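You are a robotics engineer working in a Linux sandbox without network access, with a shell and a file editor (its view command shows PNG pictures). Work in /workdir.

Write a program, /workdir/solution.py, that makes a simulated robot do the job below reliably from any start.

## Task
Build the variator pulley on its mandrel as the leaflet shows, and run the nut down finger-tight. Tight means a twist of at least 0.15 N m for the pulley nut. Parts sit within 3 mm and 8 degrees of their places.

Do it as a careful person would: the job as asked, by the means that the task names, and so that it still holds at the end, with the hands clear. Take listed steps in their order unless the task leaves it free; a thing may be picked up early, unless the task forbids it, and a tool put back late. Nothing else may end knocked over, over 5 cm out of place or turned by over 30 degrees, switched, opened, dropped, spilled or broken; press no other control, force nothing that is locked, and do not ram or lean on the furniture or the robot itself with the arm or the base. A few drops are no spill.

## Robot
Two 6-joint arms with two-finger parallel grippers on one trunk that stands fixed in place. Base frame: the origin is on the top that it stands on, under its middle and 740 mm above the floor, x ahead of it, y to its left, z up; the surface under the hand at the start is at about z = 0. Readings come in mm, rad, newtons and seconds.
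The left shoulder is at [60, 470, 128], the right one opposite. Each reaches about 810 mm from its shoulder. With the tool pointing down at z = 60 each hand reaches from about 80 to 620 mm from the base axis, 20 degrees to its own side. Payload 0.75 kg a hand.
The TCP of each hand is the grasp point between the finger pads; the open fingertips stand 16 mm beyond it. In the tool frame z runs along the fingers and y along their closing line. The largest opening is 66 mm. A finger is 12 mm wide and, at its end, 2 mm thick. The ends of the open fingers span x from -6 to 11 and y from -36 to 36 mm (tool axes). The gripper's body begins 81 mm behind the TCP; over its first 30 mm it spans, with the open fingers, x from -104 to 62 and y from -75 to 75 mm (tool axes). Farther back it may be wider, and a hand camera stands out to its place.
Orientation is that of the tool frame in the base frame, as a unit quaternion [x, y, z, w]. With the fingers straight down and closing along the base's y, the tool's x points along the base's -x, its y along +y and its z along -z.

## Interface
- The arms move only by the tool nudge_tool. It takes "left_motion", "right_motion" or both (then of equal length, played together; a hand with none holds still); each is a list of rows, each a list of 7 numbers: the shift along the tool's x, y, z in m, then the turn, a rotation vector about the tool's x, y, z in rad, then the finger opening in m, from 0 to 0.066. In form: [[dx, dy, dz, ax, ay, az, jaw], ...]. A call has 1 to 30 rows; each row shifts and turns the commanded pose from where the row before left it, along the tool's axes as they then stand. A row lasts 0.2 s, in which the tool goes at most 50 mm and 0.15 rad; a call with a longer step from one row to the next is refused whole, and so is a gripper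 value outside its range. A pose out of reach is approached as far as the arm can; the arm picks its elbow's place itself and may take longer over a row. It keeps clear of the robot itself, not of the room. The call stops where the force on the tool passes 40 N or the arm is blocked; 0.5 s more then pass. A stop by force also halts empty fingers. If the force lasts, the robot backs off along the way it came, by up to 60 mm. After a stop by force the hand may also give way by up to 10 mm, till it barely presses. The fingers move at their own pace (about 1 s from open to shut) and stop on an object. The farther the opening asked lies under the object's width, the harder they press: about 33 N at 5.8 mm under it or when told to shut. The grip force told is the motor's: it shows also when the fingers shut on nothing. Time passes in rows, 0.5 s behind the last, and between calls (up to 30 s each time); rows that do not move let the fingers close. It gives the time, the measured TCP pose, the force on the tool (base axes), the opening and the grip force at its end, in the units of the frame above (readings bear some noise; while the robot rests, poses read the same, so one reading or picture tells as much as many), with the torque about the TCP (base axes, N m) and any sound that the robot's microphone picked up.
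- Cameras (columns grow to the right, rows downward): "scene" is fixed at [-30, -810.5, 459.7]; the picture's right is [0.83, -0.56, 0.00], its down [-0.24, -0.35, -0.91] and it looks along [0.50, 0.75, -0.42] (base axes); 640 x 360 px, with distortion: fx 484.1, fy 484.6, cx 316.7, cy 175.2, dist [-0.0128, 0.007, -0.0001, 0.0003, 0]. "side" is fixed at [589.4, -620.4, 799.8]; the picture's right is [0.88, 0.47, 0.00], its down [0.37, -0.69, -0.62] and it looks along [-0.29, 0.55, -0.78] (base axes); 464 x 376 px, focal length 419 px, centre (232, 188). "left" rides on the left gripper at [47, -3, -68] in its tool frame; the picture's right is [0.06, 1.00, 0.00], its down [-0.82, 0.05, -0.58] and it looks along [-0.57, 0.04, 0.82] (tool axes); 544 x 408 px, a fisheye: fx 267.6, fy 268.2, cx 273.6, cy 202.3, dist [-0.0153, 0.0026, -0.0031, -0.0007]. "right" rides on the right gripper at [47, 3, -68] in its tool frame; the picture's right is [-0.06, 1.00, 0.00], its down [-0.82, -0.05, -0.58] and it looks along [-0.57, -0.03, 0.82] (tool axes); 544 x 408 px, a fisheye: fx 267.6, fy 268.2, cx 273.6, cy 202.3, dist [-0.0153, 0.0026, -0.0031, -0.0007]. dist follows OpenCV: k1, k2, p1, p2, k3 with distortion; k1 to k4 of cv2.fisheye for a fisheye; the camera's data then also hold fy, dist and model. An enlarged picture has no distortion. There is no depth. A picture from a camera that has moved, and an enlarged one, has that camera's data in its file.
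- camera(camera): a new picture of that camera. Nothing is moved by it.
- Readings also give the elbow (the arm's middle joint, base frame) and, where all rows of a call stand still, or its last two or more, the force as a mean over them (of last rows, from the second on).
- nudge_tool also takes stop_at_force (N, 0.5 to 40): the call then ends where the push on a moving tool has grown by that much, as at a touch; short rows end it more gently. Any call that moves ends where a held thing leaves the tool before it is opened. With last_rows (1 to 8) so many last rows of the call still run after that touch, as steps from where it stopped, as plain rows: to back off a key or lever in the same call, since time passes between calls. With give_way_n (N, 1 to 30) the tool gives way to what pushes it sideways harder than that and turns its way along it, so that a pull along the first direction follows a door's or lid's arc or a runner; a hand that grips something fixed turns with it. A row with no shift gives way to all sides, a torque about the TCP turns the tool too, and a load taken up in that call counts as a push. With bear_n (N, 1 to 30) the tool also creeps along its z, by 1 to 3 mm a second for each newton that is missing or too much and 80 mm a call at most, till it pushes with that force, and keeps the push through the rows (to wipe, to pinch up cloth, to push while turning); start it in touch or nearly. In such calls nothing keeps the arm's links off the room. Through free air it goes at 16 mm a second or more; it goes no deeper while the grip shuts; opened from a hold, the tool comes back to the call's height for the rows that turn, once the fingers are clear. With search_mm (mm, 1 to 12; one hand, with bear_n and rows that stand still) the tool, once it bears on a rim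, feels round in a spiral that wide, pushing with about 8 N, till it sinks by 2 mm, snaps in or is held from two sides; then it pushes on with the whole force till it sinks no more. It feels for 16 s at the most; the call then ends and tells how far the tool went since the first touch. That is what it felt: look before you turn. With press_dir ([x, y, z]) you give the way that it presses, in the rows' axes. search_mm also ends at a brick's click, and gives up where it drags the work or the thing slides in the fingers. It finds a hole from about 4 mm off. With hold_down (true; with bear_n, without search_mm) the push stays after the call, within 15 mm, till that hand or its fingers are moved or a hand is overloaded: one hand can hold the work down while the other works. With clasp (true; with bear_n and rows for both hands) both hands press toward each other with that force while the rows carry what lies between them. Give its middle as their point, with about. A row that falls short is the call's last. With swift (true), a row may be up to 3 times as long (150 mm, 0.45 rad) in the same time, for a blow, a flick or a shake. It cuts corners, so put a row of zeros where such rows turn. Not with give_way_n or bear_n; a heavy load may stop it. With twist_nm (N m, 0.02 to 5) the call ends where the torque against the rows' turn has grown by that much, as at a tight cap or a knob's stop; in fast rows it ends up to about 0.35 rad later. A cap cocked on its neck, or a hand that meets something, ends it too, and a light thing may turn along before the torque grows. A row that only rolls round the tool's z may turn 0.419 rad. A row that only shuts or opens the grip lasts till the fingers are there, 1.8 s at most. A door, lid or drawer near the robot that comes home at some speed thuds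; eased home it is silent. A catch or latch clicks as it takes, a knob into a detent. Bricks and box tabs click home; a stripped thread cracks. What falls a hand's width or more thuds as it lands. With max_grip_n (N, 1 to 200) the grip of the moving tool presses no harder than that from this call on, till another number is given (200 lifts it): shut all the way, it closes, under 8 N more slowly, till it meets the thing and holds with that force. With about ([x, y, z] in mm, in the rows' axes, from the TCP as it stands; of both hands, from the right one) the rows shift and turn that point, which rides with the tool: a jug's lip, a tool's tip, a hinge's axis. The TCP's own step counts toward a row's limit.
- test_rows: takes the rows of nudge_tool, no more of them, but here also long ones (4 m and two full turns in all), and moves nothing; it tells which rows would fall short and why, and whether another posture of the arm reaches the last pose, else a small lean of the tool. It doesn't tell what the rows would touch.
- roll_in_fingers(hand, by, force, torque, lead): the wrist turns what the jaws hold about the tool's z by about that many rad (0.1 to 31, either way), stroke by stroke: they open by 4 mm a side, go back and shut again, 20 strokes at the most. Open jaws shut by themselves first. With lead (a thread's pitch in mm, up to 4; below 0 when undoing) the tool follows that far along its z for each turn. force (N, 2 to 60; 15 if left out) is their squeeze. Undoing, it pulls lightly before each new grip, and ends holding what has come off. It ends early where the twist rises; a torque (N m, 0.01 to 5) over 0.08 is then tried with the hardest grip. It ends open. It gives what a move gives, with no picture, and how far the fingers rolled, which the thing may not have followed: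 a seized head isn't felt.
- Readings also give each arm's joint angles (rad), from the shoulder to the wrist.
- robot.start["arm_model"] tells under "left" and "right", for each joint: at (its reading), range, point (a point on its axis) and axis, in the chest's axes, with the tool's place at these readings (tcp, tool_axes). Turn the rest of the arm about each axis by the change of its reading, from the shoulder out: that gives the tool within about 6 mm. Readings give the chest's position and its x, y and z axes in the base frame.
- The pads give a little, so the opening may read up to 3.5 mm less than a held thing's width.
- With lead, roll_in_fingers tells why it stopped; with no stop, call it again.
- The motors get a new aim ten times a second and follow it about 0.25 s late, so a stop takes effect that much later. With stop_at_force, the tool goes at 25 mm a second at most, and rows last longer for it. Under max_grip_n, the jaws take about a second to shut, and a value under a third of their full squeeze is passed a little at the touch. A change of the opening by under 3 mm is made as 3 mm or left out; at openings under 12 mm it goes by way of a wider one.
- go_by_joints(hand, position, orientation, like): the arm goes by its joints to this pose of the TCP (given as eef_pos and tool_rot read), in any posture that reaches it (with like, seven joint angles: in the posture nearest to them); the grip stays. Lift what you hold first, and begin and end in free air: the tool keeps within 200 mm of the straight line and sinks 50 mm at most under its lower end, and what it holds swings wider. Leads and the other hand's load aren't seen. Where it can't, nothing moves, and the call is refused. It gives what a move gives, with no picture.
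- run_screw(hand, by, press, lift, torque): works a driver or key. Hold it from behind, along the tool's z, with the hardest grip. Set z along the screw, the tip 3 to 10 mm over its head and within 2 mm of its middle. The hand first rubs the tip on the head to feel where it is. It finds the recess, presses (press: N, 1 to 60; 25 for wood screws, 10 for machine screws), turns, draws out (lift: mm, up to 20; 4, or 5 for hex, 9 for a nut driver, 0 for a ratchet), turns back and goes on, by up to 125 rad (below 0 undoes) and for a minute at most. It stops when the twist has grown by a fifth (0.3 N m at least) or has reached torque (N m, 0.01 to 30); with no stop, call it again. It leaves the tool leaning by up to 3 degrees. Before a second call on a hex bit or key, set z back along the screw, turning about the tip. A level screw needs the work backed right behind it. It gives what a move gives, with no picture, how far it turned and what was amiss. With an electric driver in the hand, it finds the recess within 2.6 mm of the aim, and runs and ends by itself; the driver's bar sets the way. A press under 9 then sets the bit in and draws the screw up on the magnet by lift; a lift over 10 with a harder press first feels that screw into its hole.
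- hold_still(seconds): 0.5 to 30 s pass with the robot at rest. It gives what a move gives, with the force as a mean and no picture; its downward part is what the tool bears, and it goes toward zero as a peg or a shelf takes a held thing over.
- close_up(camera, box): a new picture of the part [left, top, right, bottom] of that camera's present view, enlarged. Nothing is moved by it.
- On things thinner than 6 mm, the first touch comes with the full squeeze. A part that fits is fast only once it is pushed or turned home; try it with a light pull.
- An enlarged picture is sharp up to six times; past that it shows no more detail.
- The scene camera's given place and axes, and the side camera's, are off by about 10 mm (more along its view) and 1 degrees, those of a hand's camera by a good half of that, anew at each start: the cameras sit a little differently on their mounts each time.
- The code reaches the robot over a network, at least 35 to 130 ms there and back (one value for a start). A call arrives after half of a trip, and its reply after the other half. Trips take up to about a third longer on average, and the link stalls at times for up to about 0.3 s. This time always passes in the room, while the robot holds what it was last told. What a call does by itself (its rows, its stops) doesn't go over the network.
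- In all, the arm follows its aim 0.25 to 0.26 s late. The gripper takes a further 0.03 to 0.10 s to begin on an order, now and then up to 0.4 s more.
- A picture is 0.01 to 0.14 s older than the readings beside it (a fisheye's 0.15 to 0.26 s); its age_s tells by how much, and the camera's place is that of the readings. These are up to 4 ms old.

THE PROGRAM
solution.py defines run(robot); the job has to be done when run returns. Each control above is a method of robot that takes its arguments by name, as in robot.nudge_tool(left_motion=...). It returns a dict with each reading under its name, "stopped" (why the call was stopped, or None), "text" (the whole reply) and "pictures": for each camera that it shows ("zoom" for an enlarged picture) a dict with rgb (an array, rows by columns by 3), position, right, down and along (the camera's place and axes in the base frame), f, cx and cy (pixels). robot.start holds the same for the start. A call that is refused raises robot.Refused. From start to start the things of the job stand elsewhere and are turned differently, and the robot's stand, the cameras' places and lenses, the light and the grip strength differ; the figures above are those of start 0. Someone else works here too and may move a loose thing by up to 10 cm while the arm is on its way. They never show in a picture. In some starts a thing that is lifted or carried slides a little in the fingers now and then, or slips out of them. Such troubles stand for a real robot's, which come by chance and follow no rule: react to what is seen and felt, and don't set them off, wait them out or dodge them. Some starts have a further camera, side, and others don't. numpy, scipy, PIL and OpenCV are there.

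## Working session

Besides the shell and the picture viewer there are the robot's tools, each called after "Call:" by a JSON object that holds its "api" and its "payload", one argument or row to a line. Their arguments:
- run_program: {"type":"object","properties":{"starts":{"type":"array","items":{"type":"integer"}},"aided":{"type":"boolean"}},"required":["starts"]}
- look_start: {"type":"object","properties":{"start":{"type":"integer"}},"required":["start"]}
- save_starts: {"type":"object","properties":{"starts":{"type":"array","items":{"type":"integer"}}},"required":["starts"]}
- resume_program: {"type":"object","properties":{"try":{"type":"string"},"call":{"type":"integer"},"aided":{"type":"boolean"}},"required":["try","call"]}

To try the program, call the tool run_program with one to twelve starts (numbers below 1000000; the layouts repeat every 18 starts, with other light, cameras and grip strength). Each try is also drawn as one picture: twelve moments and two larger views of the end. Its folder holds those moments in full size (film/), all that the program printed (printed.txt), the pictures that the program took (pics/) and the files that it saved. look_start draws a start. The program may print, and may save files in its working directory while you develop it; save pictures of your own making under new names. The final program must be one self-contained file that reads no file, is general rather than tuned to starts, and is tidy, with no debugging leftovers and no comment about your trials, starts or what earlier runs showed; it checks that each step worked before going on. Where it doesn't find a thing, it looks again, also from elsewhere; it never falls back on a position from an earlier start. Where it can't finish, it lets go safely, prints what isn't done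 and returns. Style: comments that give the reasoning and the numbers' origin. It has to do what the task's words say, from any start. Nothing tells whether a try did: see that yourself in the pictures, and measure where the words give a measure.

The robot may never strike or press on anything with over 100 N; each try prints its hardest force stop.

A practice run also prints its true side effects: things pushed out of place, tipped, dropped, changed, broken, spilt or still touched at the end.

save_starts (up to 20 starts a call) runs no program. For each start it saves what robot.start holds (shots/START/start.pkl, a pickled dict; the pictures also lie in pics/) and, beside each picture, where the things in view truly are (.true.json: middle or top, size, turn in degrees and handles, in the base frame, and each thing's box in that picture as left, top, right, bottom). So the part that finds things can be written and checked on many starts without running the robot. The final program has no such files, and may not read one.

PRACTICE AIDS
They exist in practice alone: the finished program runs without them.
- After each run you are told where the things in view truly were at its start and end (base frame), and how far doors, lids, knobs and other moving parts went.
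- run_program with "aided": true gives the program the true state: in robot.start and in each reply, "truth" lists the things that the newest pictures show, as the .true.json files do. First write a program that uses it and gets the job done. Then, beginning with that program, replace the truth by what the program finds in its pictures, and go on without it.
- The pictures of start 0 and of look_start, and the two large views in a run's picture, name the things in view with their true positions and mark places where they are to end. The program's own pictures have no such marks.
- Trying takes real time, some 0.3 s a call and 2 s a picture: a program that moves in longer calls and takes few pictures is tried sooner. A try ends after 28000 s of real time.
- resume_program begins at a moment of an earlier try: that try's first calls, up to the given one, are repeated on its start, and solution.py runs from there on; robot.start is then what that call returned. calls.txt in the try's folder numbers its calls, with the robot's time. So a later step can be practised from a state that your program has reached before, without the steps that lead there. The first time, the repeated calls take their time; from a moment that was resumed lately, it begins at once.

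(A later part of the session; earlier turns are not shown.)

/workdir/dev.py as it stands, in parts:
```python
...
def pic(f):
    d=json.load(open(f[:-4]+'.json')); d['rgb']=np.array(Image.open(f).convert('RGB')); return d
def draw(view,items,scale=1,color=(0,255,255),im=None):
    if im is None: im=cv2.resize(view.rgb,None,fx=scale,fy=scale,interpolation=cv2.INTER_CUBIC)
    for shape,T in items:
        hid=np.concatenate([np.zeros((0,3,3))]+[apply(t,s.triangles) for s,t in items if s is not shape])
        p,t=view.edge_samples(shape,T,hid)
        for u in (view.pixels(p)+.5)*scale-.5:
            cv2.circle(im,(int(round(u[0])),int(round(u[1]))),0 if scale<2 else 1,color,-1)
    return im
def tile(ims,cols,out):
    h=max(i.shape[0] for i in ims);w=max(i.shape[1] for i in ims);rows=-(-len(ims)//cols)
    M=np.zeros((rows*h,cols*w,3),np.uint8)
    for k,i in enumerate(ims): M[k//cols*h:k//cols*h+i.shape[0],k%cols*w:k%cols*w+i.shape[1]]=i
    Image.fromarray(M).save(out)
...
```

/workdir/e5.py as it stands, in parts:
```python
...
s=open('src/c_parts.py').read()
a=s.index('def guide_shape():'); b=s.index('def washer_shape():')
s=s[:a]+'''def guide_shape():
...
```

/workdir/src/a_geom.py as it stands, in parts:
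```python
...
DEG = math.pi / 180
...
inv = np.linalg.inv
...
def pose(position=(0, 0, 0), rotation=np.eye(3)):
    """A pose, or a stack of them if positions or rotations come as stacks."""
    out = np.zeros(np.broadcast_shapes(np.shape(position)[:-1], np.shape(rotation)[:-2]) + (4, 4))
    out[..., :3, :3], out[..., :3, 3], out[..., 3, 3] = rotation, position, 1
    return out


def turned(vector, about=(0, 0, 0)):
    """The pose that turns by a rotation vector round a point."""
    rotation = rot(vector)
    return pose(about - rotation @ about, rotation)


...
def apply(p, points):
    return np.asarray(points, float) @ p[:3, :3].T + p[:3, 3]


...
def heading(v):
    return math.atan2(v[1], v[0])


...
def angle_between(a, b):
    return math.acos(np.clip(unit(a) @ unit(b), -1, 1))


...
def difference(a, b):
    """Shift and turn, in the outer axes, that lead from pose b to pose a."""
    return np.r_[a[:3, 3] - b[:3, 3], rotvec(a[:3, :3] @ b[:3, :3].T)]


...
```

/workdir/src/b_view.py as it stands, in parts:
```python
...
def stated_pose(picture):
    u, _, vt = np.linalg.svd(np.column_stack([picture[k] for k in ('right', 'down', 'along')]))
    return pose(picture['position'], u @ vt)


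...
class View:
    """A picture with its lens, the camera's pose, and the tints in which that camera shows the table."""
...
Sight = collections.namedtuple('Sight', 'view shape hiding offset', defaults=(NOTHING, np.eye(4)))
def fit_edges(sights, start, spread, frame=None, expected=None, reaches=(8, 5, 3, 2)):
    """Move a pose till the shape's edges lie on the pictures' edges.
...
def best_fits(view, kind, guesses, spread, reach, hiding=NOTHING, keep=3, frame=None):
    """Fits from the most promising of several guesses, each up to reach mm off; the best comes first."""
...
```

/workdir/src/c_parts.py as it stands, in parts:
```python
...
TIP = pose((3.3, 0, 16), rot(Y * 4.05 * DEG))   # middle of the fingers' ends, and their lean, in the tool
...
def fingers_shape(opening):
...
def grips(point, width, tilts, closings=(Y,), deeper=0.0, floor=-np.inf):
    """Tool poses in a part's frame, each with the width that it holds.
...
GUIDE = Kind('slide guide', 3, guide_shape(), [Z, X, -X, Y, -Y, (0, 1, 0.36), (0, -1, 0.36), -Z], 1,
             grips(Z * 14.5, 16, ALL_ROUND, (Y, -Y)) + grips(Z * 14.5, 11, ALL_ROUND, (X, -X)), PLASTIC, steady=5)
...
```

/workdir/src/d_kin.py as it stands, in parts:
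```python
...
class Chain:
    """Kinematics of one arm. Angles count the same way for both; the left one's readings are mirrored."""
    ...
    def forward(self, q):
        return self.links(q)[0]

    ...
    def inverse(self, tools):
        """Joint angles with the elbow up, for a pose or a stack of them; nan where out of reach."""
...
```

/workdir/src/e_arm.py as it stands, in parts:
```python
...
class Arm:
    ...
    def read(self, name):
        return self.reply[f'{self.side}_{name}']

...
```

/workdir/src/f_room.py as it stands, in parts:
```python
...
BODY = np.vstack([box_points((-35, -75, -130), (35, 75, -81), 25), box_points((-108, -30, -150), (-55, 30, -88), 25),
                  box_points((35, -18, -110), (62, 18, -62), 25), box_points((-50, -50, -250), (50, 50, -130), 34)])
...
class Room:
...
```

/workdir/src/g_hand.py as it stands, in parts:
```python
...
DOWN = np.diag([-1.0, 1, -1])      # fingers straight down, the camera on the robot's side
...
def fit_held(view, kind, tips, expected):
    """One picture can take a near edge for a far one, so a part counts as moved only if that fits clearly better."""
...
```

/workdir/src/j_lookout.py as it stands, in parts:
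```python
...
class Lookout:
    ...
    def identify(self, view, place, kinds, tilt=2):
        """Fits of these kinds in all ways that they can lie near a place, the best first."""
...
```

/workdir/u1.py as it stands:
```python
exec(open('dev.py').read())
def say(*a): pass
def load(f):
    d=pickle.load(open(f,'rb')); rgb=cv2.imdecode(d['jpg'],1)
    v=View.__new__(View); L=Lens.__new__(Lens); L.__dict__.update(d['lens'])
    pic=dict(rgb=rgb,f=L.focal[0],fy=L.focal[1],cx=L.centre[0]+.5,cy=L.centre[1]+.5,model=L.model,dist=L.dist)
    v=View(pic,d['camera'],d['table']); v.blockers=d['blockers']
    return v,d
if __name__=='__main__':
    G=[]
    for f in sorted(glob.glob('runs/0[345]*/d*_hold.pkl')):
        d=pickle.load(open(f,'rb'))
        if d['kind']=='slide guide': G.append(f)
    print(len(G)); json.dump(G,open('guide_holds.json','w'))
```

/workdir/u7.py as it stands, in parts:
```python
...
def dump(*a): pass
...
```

```bash
cd /workdir; cat > h5.py <<'E'
exec(open('dev.py').read())
start=pickle.load(open('shots/0/start.pkl','rb')); ch=Chain(start,'right')
stool=pose(start['right_eef_pos'],Rotation.from_quat(start['right_tool_rot']).as_matrix()); smount=inv(stool)@stated_pose(start['pictures']['right'])
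off=pickle.load(open('runs/055_start2024/room.pkl','rb'))['offsets'][1]
for n in (507,511,529,544,552,555,558,568,575,582,593,614,622):
    p=pic('runs/054_start2024/pics/%d_zoom.png'%n); q=ch.inverse(stated_pose(p)@inv(smount)); t=ch.forward(q+off)
    B=apply(t,BODY); i=B[:,2].argmin()
    print(n,t[:3,3],'lean %.0f'%(angle_between(t[:3,2],-Z)/DEG),'x',t[:3,0],'y',t[:3,1],'lowest',B[i],BODY[i],q)
E
OMP_NUM_THREADS=1 python h5.py; grep -B12 -A6 "something is in the way" runs/050_start61/out.txt | cut -c1-160 | head -50; grep -c "in the way" runs/0[345]*/printed.txt | grep -v ":0"
```

```text
507 [358.08  54.15  58.74] lean 20 x [-0.87 -0.35 -0.34] y [-0.37  0.93  0.01] lowest [291.1    7.53  95.51] [ 62. -18. -62.] [ 1.15  0.79  0.96 -0.26  1.12  0.77]
511 [258.75 -97.58 148.01] lean 21 x [-0.51 -0.78 -0.36] y [-0.84  0.54  0.01] lowest [ 230.86 -175.08  183.06] [ 62. -18. -62.] [ 1.11  0.02  1.88 -0.03  0.86  0.06]
529 [ 215.04 -210.76   55.11] lean 21 x [-0.81 -0.46 -0.37] y [-0.5   0.87  0.02] lowest [ 154.59 -266.92   89.81] [ 62. -18. -62.] [ 1.19 -0.16  2.44 -0.39  0.57  0.89]
544 [ 219.49 -205.27   73.37] lean 2 x [ 0.51 -0.86 -0.  ] y [-0.86 -0.51  0.03] lowest [ 268.14 -248.76  134.63] [ 62. -18. -62.] [ 1.04 -0.01  2.13  0.01  1.03 -1.15]
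552 [ 219.51 -204.34   58.9 ] lean 1 x [ 0.5  -0.87 -0.01] y [-0.87 -0.5   0.  ] lowest [ 266.7  -249.36  120.21] [ 62. -18. -62.] [ 1.04  0.01  2.17  0.01  0.95 -1.13]
555 [251.46 -90.03 146.77] lean 0 x [-0.84  0.54  0.01] y [0.54 0.84 0.  ] lowest [212.53 -86.41 208.93] [ 35. -18. -62.] [ 1.12  0.25  1.53 -0.    1.35  1.62]
558 [259.95 -97.71 146.65] lean 0 x [-0.86  0.51  0.  ] y [0.51 0.86 0.  ] lowest [220.75 -95.51 208.71] [ 35. -18. -62.] [ 1.09  0.24  1.54 -0.    1.35  1.56]
568 [ 223.94 -220.19   41.94] lean 24 x [-0.44  0.8   0.41] y [ 0.87  0.49 -0.02] lowest [ 316.52 -322.6    77.29] [-108.   30.  -88.] [ 0.73 -0.01  2.34  0.57  0.81  1.33]
575 [ 137.69 -315.46   46.01] lean 25 x [-0.78  0.47  0.42] y [ 0.51  0.86 -0.02] lowest [ 269.6  -357.09   80.3 ] [-108.   30.  -88.] [ 0.67 -0.29  2.62  0.44  1.03  0.87]
582 [ 226.41 -217.14   47.86] lean 24 x [-0.78  0.47  0.41] y [ 0.51  0.86 -0.02] lowest [ 358.1  -258.69   83.06] [-108.   30.  -88.] [0.75 0.1  2.17 0.45 1.06 0.96]
593 [278.92  20.7   49.44] lean 24 x [ 0.91 -0.01  0.41] y [-0.01 -1.   -0.02] lowest [144.25  -9.2   85.18] [-108.   30.  -88.] [ 1.31  0.63  1.3  -0.45  1.1  -1.71]
614 [307.91  16.95  60.63] lean 1 x [-1.   -0.01  0.01] y [-0.01  1.    0.  ] lowest [273.59  -1.68 122.83] [ 35. -18. -62.] [1.11 0.76 0.97 0.   1.4  1.03]
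622 [310.61  14.97  49.76] lean 1 x [-1. -0. -0.] y [-0.    1.   -0.01] lowest [248.47  33.36 111.5 ] [ 62.  18. -62.] [ 1.11  0.78  0.98 -0.01  1.38  1.04]
   sink 2.2 [0.183 0.335 2.877] [-2.0, -6.2, 3.8]
   sink 0.0 [0.846 0.745 0.366] [-1.8, -5.8, 3.2]
  grip 15.1 32.7 [1.335 2.497 1.311]
   firm 0.35 -10  moved 0.46 13
  hold 0.46 13 [ -5.229   0.184   0.131   0.727 -14.562  -0.041] 15.1
    [k096]
deliver right False [180. -10.   0.] lean 50
   firm 0.41 1  moved 0.53 18
  hold 0.53 18 [-1.67   0.299 -0.49  -3.772 19.889 -2.767] 15.1
    [k097]
   creep 27.7 9.10
   creep 13.3 4.02
SETBACK something is in the way
deliver right False [ 450.  -230.     5.5] lean 20
   firm 0.59 21  moved 0.70 61
  hold 0.7 61 [ -1.507  -0.097   3.431   1.894 -19.267   1.913] 15.1
    [k098]
   creep 24.0 7.26
   creep 8.1 0.64
runs/030_start0/printed.txt:10
runs/030_start6/printed.txt:9
runs/050_start61/printed.txt:1
runs/054_start2024/printed.txt:4
```

```bash
cd /workdir; cat > h6.py <<'E'
exec(open('u1.py').read().split("if __name__")[0])
start=pickle.load(open('shots/0/start.pkl','rb')); ch=Chain(start,'right')
for f in sorted(glob.glob('runs/055_start2024/d*_hold.pkl'))[::-1]:
    v,d=load(f)
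    if d['kind']=='nut': break
mount=inv(d['tool'])@d['camera']
ims=[]
i=[k for k in range(len(GUIDE.grips)) if GUIDE.widths[k]==16 and GUIDE.grips[k][2,2]<-.999]
for n in (552,558,568,575):
    p=pic('runs/054_start2024/pics/%d_zoom.png'%n)
    tool=pose((300,0,100),DOWN); view=View(p,tool@mount,d['table']); view.blockers=apply(tool,fingers_shape(15.1).triangles)
    tips=tool@pose(TIP[:3,3])
    for k in i:
        e=tool@inv(GUIDE.grips[k])
        e=best_fits(view,GUIDE,[e],[1.5,1,1.5,3,3,3],4)[0].pose
        firm=fit_edges([Sight(view,GUIDE.shape)],e,[.6,.6,.6,1.5,1.5,1.5],tips,reaches=(12,8,5,3,2))
        G=[turned(tips[:3,1]*a*DEG,tips[:3,3])@e for a in (0,-8,8,-16,16,-26,26)]
        M=best_fits(view,GUIDE,G,[6,1.5,6,3,6,5],7,frame=tips)
        print(n,k,'firm %.2f %.0f'%firm[1:],difference(inv(tool)@firm.pose,inv(GUIDE.grips[k]))/[1,1,1,DEG,DEG,DEG])
        for m in M: print('      %.2f %.0f'%m[1:],difference(inv(tool)@m.pose,inv(tool)@e)/[1,1,1,DEG,DEG,DEG])
        if n in (558,568): ims+=[draw(view,[(GUIDE.shape,firm.pose)],2)[250:850,250:850],draw(view,[(GUIDE.shape,M[0].pose)],2)[250:850,250:850]]
tile([cv2.resize(i,None,fx=.6,fy=.6,interpolation=cv2.INTER_AREA) for i in ims],4,'v/a.png')
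E
OMP_NUM_THREADS=1 python h6.py
```

```text
552 18 firm 0.79 85 [-0.75 -0.13 -0.56 -0.66  0.29 -0.59]
      0.79 85 [ 0.01  0.   -0.02 -0.02 -0.01 -0.02]
      0.79 85 [ 0.   -0.   -0.    0.    0.01  0.01]
      0.32 -26 [ -4.44   4.   -10.88 -10.98 -36.1   -0.92]
552 54 firm 0.49 26 [-1.08 -0.21 -0.35 -0.43 -0.29 -0.45]
      0.48 27 [ -1.5    0.35  -7.49  -2.16 -24.19  -0.29]
      0.49 25 [-0.01  0.01  0.   -0.02 -0.02 -0.05]
      0.15 -82 [ 0.36  0.11 15.48 -0.61  6.67 -0.58]
558 18 firm 0.83 95 [-0.67 -0.17 -0.66 -0.47  0.51 -0.47]
      0.83 95 [ 0.    0.   -0.   -0.    0.01 -0.01]
      0.83 95 [ 0.    0.   -0.01 -0.01 -0.   -0.01]
      0.58 43 [ 6.03 -0.06 -0.99  0.29 26.87 -0.1 ]
558 54 firm 0.53 35 [-0.92 -0.22 -0.48 -0.31  0.09 -0.34]
      0.53 35 [-0.01 -0.    0.01  0.   -0.02 -0.  ]
      0.52 23 [ -1.08  -0.21  -0.21   0.47 -22.83   0.06]
      0.27 -45 [  6.9    3.86  -0.32 -11.07  -0.29  -3.82]
568 18 firm 0.84 94 [-1.92 -0.13  1.48 -0.52 -0.69 -0.49]
      0.84 94 [-0.05 -0.01  0.11  0.04  0.04  0.01]
      0.84 94 [-0.05 -0.01  0.1   0.04  0.01  0.02]
      0.84 94 [-0.05 -0.01  0.11  0.04  0.03  0.02]
568 54 firm 0.51 30 [-2.28 -0.2   1.72 -0.28 -1.33 -0.34]
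      0.51 30 [-0.05 -0.01  0.08  0.03 -0.01  0.03]
      0.54 24 [ -2.85  -0.16   4.36   0.23 -21.51   0.09]
      0.53 23 [ -2.86  -0.14   4.38   0.18 -21.51   0.1 ]
575 18 firm 0.84 92 [-2.88 -0.35  1.29  0.08 -3.62 -0.16]
      0.84 92 [-0.05 -0.01  0.1   0.05  0.02  0.03]
      0.75 57 [-13.07   0.25   7.61  -0.05 -22.99   0.02]
      0.54 27 [-5.48 -1.5   4.44  4.99 -8.05  2.32]
575 54 firm 0.51 30 [-3.18 -0.41  1.47  0.26 -4.19 -0.05]
      0.51 30 [-0.05 -0.01  0.08  0.03 -0.02  0.01]
      0.41 2 [ 1.63  0.14 -5.52  0.    6.84 -0.11]
      0.38 -3 [ -9.21  -0.01   3.4   -0.05 -38.55  -0.16]
```

View /workdir/v/a.png

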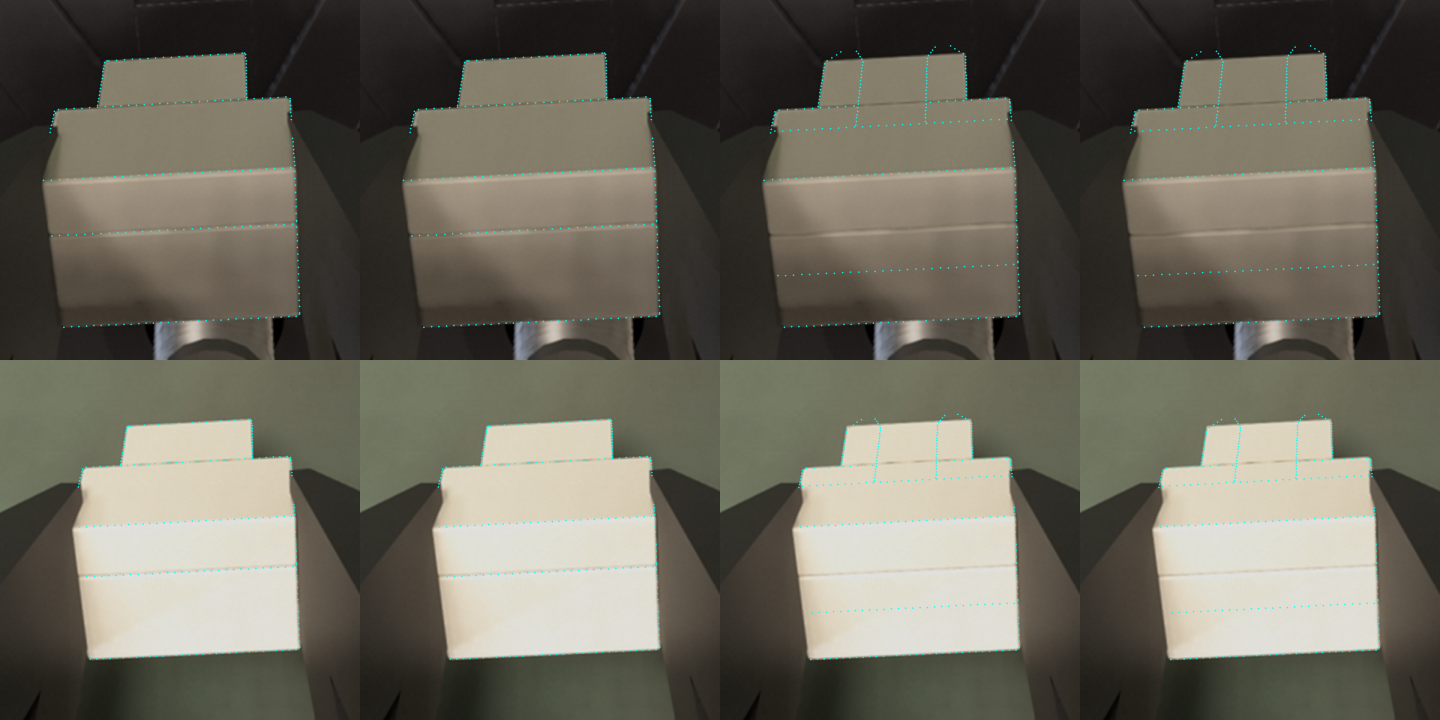

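```bash
cd /workdir; cat > h7.py <<'E'
exec(open('u1.py').read().split("if __name__")[0])
import sys
out=[];last=None
for f in sorted(glob.glob('runs/05[1235]_*/d*_hold.pkl'))[int(sys.argv[1])::2]:
    v,d=load(f)
    if d['kind']!='slide guide': continue
    a=fit_held(v,GUIDE,d['tips'],d['expected']); b=fit_held(v,GUIDE,d['tips'],d['expected']@turned(Z*math.pi))
    out.append((f,int(d['grip']),a.match,a.support,b.match,b.support))
pickle.dump(out,open('h7_%s.pkl'%sys.argv[1],'wb'))
E
(OMP_NUM_THREADS=1 timeout 560 python h7.py 0 & OMP_NUM_THREADS=1 timeout 560 python h7.py 1; wait); python - <<'E'
import pickle,numpy as np
o=pickle.load(open('/workdir/h7_0.pkl','rb'))+pickle.load(open('/workdir/h7_1.pkl','rb'))
d=np.array([r[3]-r[5] for r in o]); g=np.array([r[1] for r in o])
for m,n in ((g<72,'16'),(g>=72,'11')): print(n,m.sum(),np.percentile(d[m],[0,2,10,50,90]).round())
for r in sorted(o,key=lambda r:r[3]-r[5])[:28]: print(r[0][5:],r[1],np.round(r[2:],2))
E
```

```text
16 214 [-71. -67.  25.  56.  68.]
11 139 [-51. -46. -31.  38.  48.]
051_start134/d067_hold.pkl 52 [ 0.48 22.99  0.79 94.39]
051_start134/d065_hold.pkl 52 [ 0.5  26.96  0.81 98.29]
051_start134/d045_hold.pkl 15 [  0.58  49.81   0.79 120.44]
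051_start134/d066_hold.pkl 52 [ 0.5  28.7   0.81 98.63]
051_start134/d046_hold.pkl 15 [  0.59  53.21   0.79 120.59]
051_start134/d057_hold.pkl 55 [  0.53  38.47   0.84 102.8 ]
051_start134/d063_hold.pkl 18 [  0.63  57.11   0.79 119.89]
051_start134/d044_hold.pkl 15 [  0.59  52.66   0.77 112.19]
051_start134/d058_hold.pkl 55 [  0.56  45.51   0.84 103.33]
051_start134/d040_hold.pkl 18 [  0.65  59.44   0.8  117.12]
051_start134/d038_hold.pkl 18 [  0.63  53.98   0.78 110.03]
051_start134/d064_hold.pkl 18 [  0.64  61.31   0.78 115.9 ]
051_start134/d056_hold.pkl 55 [ 0.49 26.18  0.73 78.57]
051_start134/d050_hold.pkl 123 [  0.61  49.35   0.82 100.66]
051_start134/d052_hold.pkl 123 [ 0.6  48.18  0.79 97.02]
051_start134/d051_hold.pkl 123 [ 0.54 33.94  0.73 81.04]
051_start134/d047_hold.pkl 87 [ 0.57 41.22  0.75 87.12]
051_start134/d048_hold.pkl 87 [ 0.58 43.06  0.77 88.69]
051_start134/d039_hold.pkl 18 [  0.68  64.48   0.77 108.51]
051_start134/d062_hold.pkl 18 [  0.66  63.94   0.76 107.63]
051_start134/d037_hold.pkl 90 [ 0.6  41.41  0.8  81.92]
051_start134/d042_hold.pkl 126 [ 0.56 34.38  0.75 73.79]
051_start134/d060_hold.pkl 90 [ 0.56 33.55  0.74 71.79]
051_start134/d061_hold.pkl 90 [ 0.59 39.23  0.76 76.93]
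051_start134/d041_hold.pkl 126 [ 0.54 30.1   0.72 66.34]
051_start134/d043_hold.pkl 126 [ 0.59 39.95  0.76 76.17]
051_start134/d035_hold.pkl 90 [ 0.59 39.54  0.76 75.46]
051_start134/d049_hold.pkl 87 [ 0.61 50.38  0.76 86.11]
```

```bash
cd /workdir; python - <<'E'
import pickle,numpy as np
o=pickle.load(open('/workdir/h7_0.pkl','rb'))+pickle.load(open('/workdir/h7_1.pkl','rb'))
for r in [r for r in sorted(o,key=lambda r:r[3]-r[5]) if '051_start134' not in r[0]][:16]: print(r[0][5:],r[1],np.round(r[2:],2))
E
cat > h8.py <<'E'
exec(open('u1.py').read().split("if __name__")[0])
start=pickle.load(open('shots/0/start.pkl','rb')); ch=Chain(start,'right')
stool=pose(start['right_eef_pos'],Rotation.from_quat(start['right_tool_rot']).as_matrix()); smount=inv(stool)@stated_pose(start['pictures']['right'])
R='runs/055_start2024/'; room=pickle.load(open(R+'room.pkl','rb'))
for f in sorted(glob.glob(R+'d*_hold.pkl'))[::-1]:
    v,d=load(f)
    if d['kind']=='nut': break
mount=inv(d['tool'])@d['camera']
p=pic('runs/054_start2024/pics/542_zoom.png'); tool=ch.forward(ch.inverse(stated_pose(p)@inv(smount))+room['offsets'][1])
view=View(p,tool@mount,d['table']); view.blockers=apply(tool,fingers_shape(22).triangles)
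rm=Room([ch]); L=Lookout([],rm)
found=L.identify(view,np.array([216.,-208,0]),[GUIDE]); ims=[]
for fit,k in found[:6]:
    print('%.2f %.0f'%fit[1:],fit.pose[:3,3],fit.pose[2,:3],heading(fit.pose[:,0])/DEG); ims.append(draw(view,[(GUIDE.shape,fit.pose)],2)[400:800,350:750])
tile([cv2.resize(view.rgb,None,fx=2,fy=2,interpolation=cv2.INTER_CUBIC)[400:800,350:750]]+ims[:3],4,'v/a.png')
p=pic('runs/054_start2024/pics/511_zoom.png'); view=View(p,tool@mount,d['table']); view.blockers=apply(tool,fingers_shape(10).triangles)
for k in range(72,144):
    if GUIDE.grips[k][2,2]<-.93:
        f=fit_held(view,GUIDE,tool@pose(TIP[:3,3]),tool@inv(GUIDE.grips[k])); print(k,'%.2f %.0f'%f[1:],difference(inv(tool)@f.pose,inv(GUIDE.grips[k]))/[1,1,1,DEG,DEG,DEG])
E
OMP_NUM_THREADS=1 python h8.py
```

```text
051_start128/d034_hold.pkl 126 [ 0.73 64.22  0.7  70.18]
052_start143/d054_hold.pkl 22 [ 0.73 61.77  0.8  57.97]
053_start1009/d053_hold.pkl 85 [ 0.73 93.14  0.68 85.48]
052_start128/d048_hold.pkl 88 [ 0.67 46.72  0.62 38.47]
051_start128/d035_hold.pkl 126 [ 0.73 75.09  0.67 65.71]
055_start2019/d047_hold.pkl 127 [ 0.81 81.09  0.68 71.39]
055_start2019/d048_hold.pkl 127 [ 0.81 81.24  0.67 67.85]
051_start128/d029_hold.pkl 52 [ 0.65 45.47  0.59 31.58]
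052_start143/d055_hold.pkl 22 [ 0.82 86.56  0.66 69.65]
052_start128/d049_hold.pkl 88 [ 0.66 49.82  0.59 32.72]
053_start1017/d050_hold.pkl 89 [ 0.78 71.25  0.6  53.02]
051_start135/d037_hold.pkl 49 [ 0.77 91.9   0.72 73.53]
052_start140/d046_hold.pkl 126 [ 0.66 64.64  0.57 44.06]
052_start139/d050_hold.pkl 57 [ 0.84 84.78  0.81 62.12]
052_start139/d051_hold.pkl 57 [ 0.76 59.29  0.79 36.02]
052_start141/d051_hold.pkl 90 [ 0.69 69.5   0.59 46.23]
0.72 124 [ 217.77 -209.45    2.92] [-0.   -0.03  1.  ] -59.16667573465646
0.81 99 [ 217.74 -209.4     2.93] [0.01 0.03 1.  ] 121.0532406188528
0.81 98 [ 217.75 -209.4     2.92] [0.01 0.03 1.  ] 121.05195197280317
0.80 98 [ 217.71 -209.43    2.97] [0.01 0.03 1.  ] 121.04558813307824
0.60 67 [ 208.63 -215.01   14.59] [ 0.    0.99 -0.11] 121.11498820629029
0.57 67 [ 207.65 -215.12   16.38] [ 0.09  0.99 -0.13] 121.25178073301002
88 0.81 103 [-1.63 -0.55 -0.63  0.72  1.09 -0.36]
89 0.81 103 [ 0.81 -0.55 -1.28  0.75 11.09 -0.29]
90 0.81 103 [ 3.33 -0.55 -1.5   0.78 21.08 -0.23]
91 0.81 103 [ 5.85 -0.55 -1.29  0.8  31.08 -0.16]
92 0.66 53 [ 0.13 -0.5   0.28  0.68  7.47 -0.17]
124 0.60 51 [-1.6  -0.55 -0.66  0.75  1.11 -0.31]
125 0.60 51 [ 0.84 -0.55 -1.31  0.76 11.1  -0.25]
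126 0.60 51 [ 3.35 -0.55 -1.53  0.78 21.1  -0.19]
127 0.51 21 [-2.34 -0.47 -0.28  0.56 -2.47 -0.19]
128 0.53 20 [-1.64 -0.19 -0.71 -0.2  -3.66 -0.37]
```

View /workdir/v/a.png

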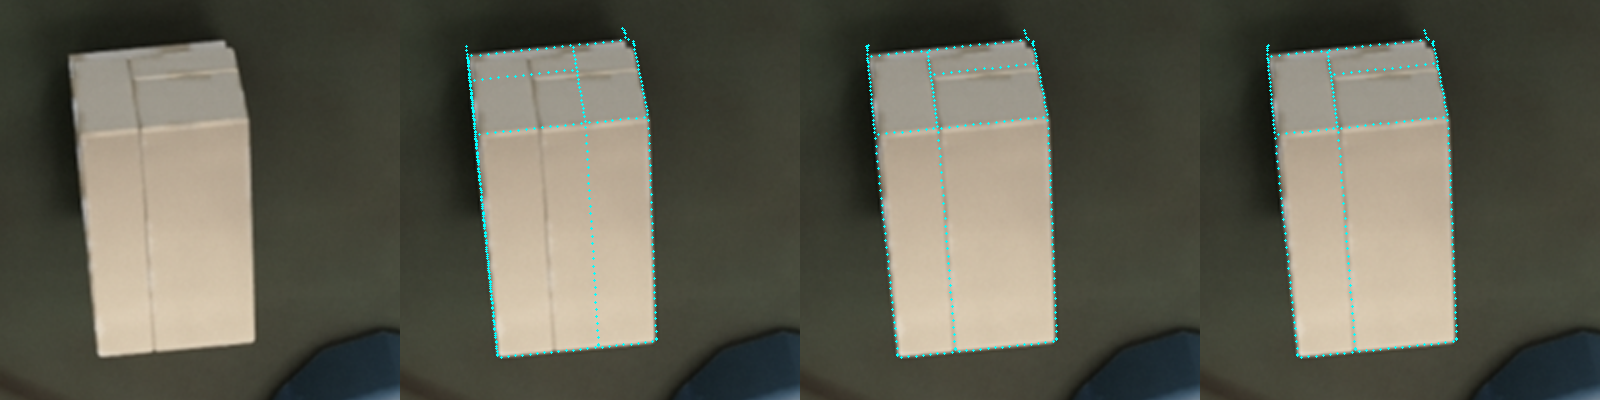

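```bash
cd /workdir && ls && wc -l src/* && cat mk.sh && cat ed.py && cat show.sh
```

```text
a1.py
a2.py
arm.pkl
c1.py
c5.py
dev.py
e.py
e1.py
e2.py
e3.py
e4.py
e5.py
e6.py
e7.py
e8.py
e9.py
ed.py
final.py
g1.py
guide_holds.json
h1.py
h2.py
h3.py
h4.py
h5.py
h6.py
h7.py
h7_0.pkl
h7_1.pkl
h8.py
head.txt
l1.py
m2.py
m3.py
m4.py
m5.py
m6.py
mk.sh
mock.py
mont.py
old
out.txt
p1.py
p2.py
p3.py
p4.py
pics
room.pkl
runs
s1.py
s2.py
s3.py
s4.py
s5.py
shots
show.sh
solution.py
src
start0
states
t.py
t1.py
t2.py
t3.py
t4.py
t5.py
t6.py
t7.py
t8.py
t9.py
tr.py
u1.py
u2.py
u3.py
u4.py
u5.py
u6.py
u7.py
v
v1.py
v2.py
v3.py
v4.py
v5.py
x1.py
x10.py
x2.py
x3.py
x4.py
x5.py
x6.py
x7.py
x8.py
x9.py
y1.py
z1.py
z2.py
   215 src/a_geom.py
   235 src/b_view.py
   281 src/c_parts.py
    88 src/d_kin.py
    93 src/e_arm.py
   127 src/f_room.py
   265 src/g_hand.py
    63 src/h_calibrate.py
   129 src/i_chart.py
   204 src/j_lookout.py
   147 src/k_stack.py
   179 src/l_plan.py
    99 src/m_nut.py
   347 src/n_job.py
  2472 total
#!/bin/bash
cd /workdir; cat src/[a-y]_*.py "$@" > solution.py
import sys
def sub(f,a,b,n=1):
    p='/workdir/src/'+f+('' if f.endswith('.py') else '.py'); s=open(p).read()
    assert s.count(a)>=1, (f,'missing',a[:60])
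    assert n==0 or s.count(a)==n, (f,s.count(a),a[:60])
    open(p,'w').write(s.replace(a,b))
#!/bin/bash
# summary of a run: setbacks and endings
for d in /workdir/runs/$1_start*; do echo "$(basename $d): $(grep -h 'SETBACK\|DONE\|INJECT\|turn.* back' $d/out.txt | cut -c1-90 | uniq -c | sed 's/  */ /g; s/SETBACK //' | tr '\n' ';')"; done
```

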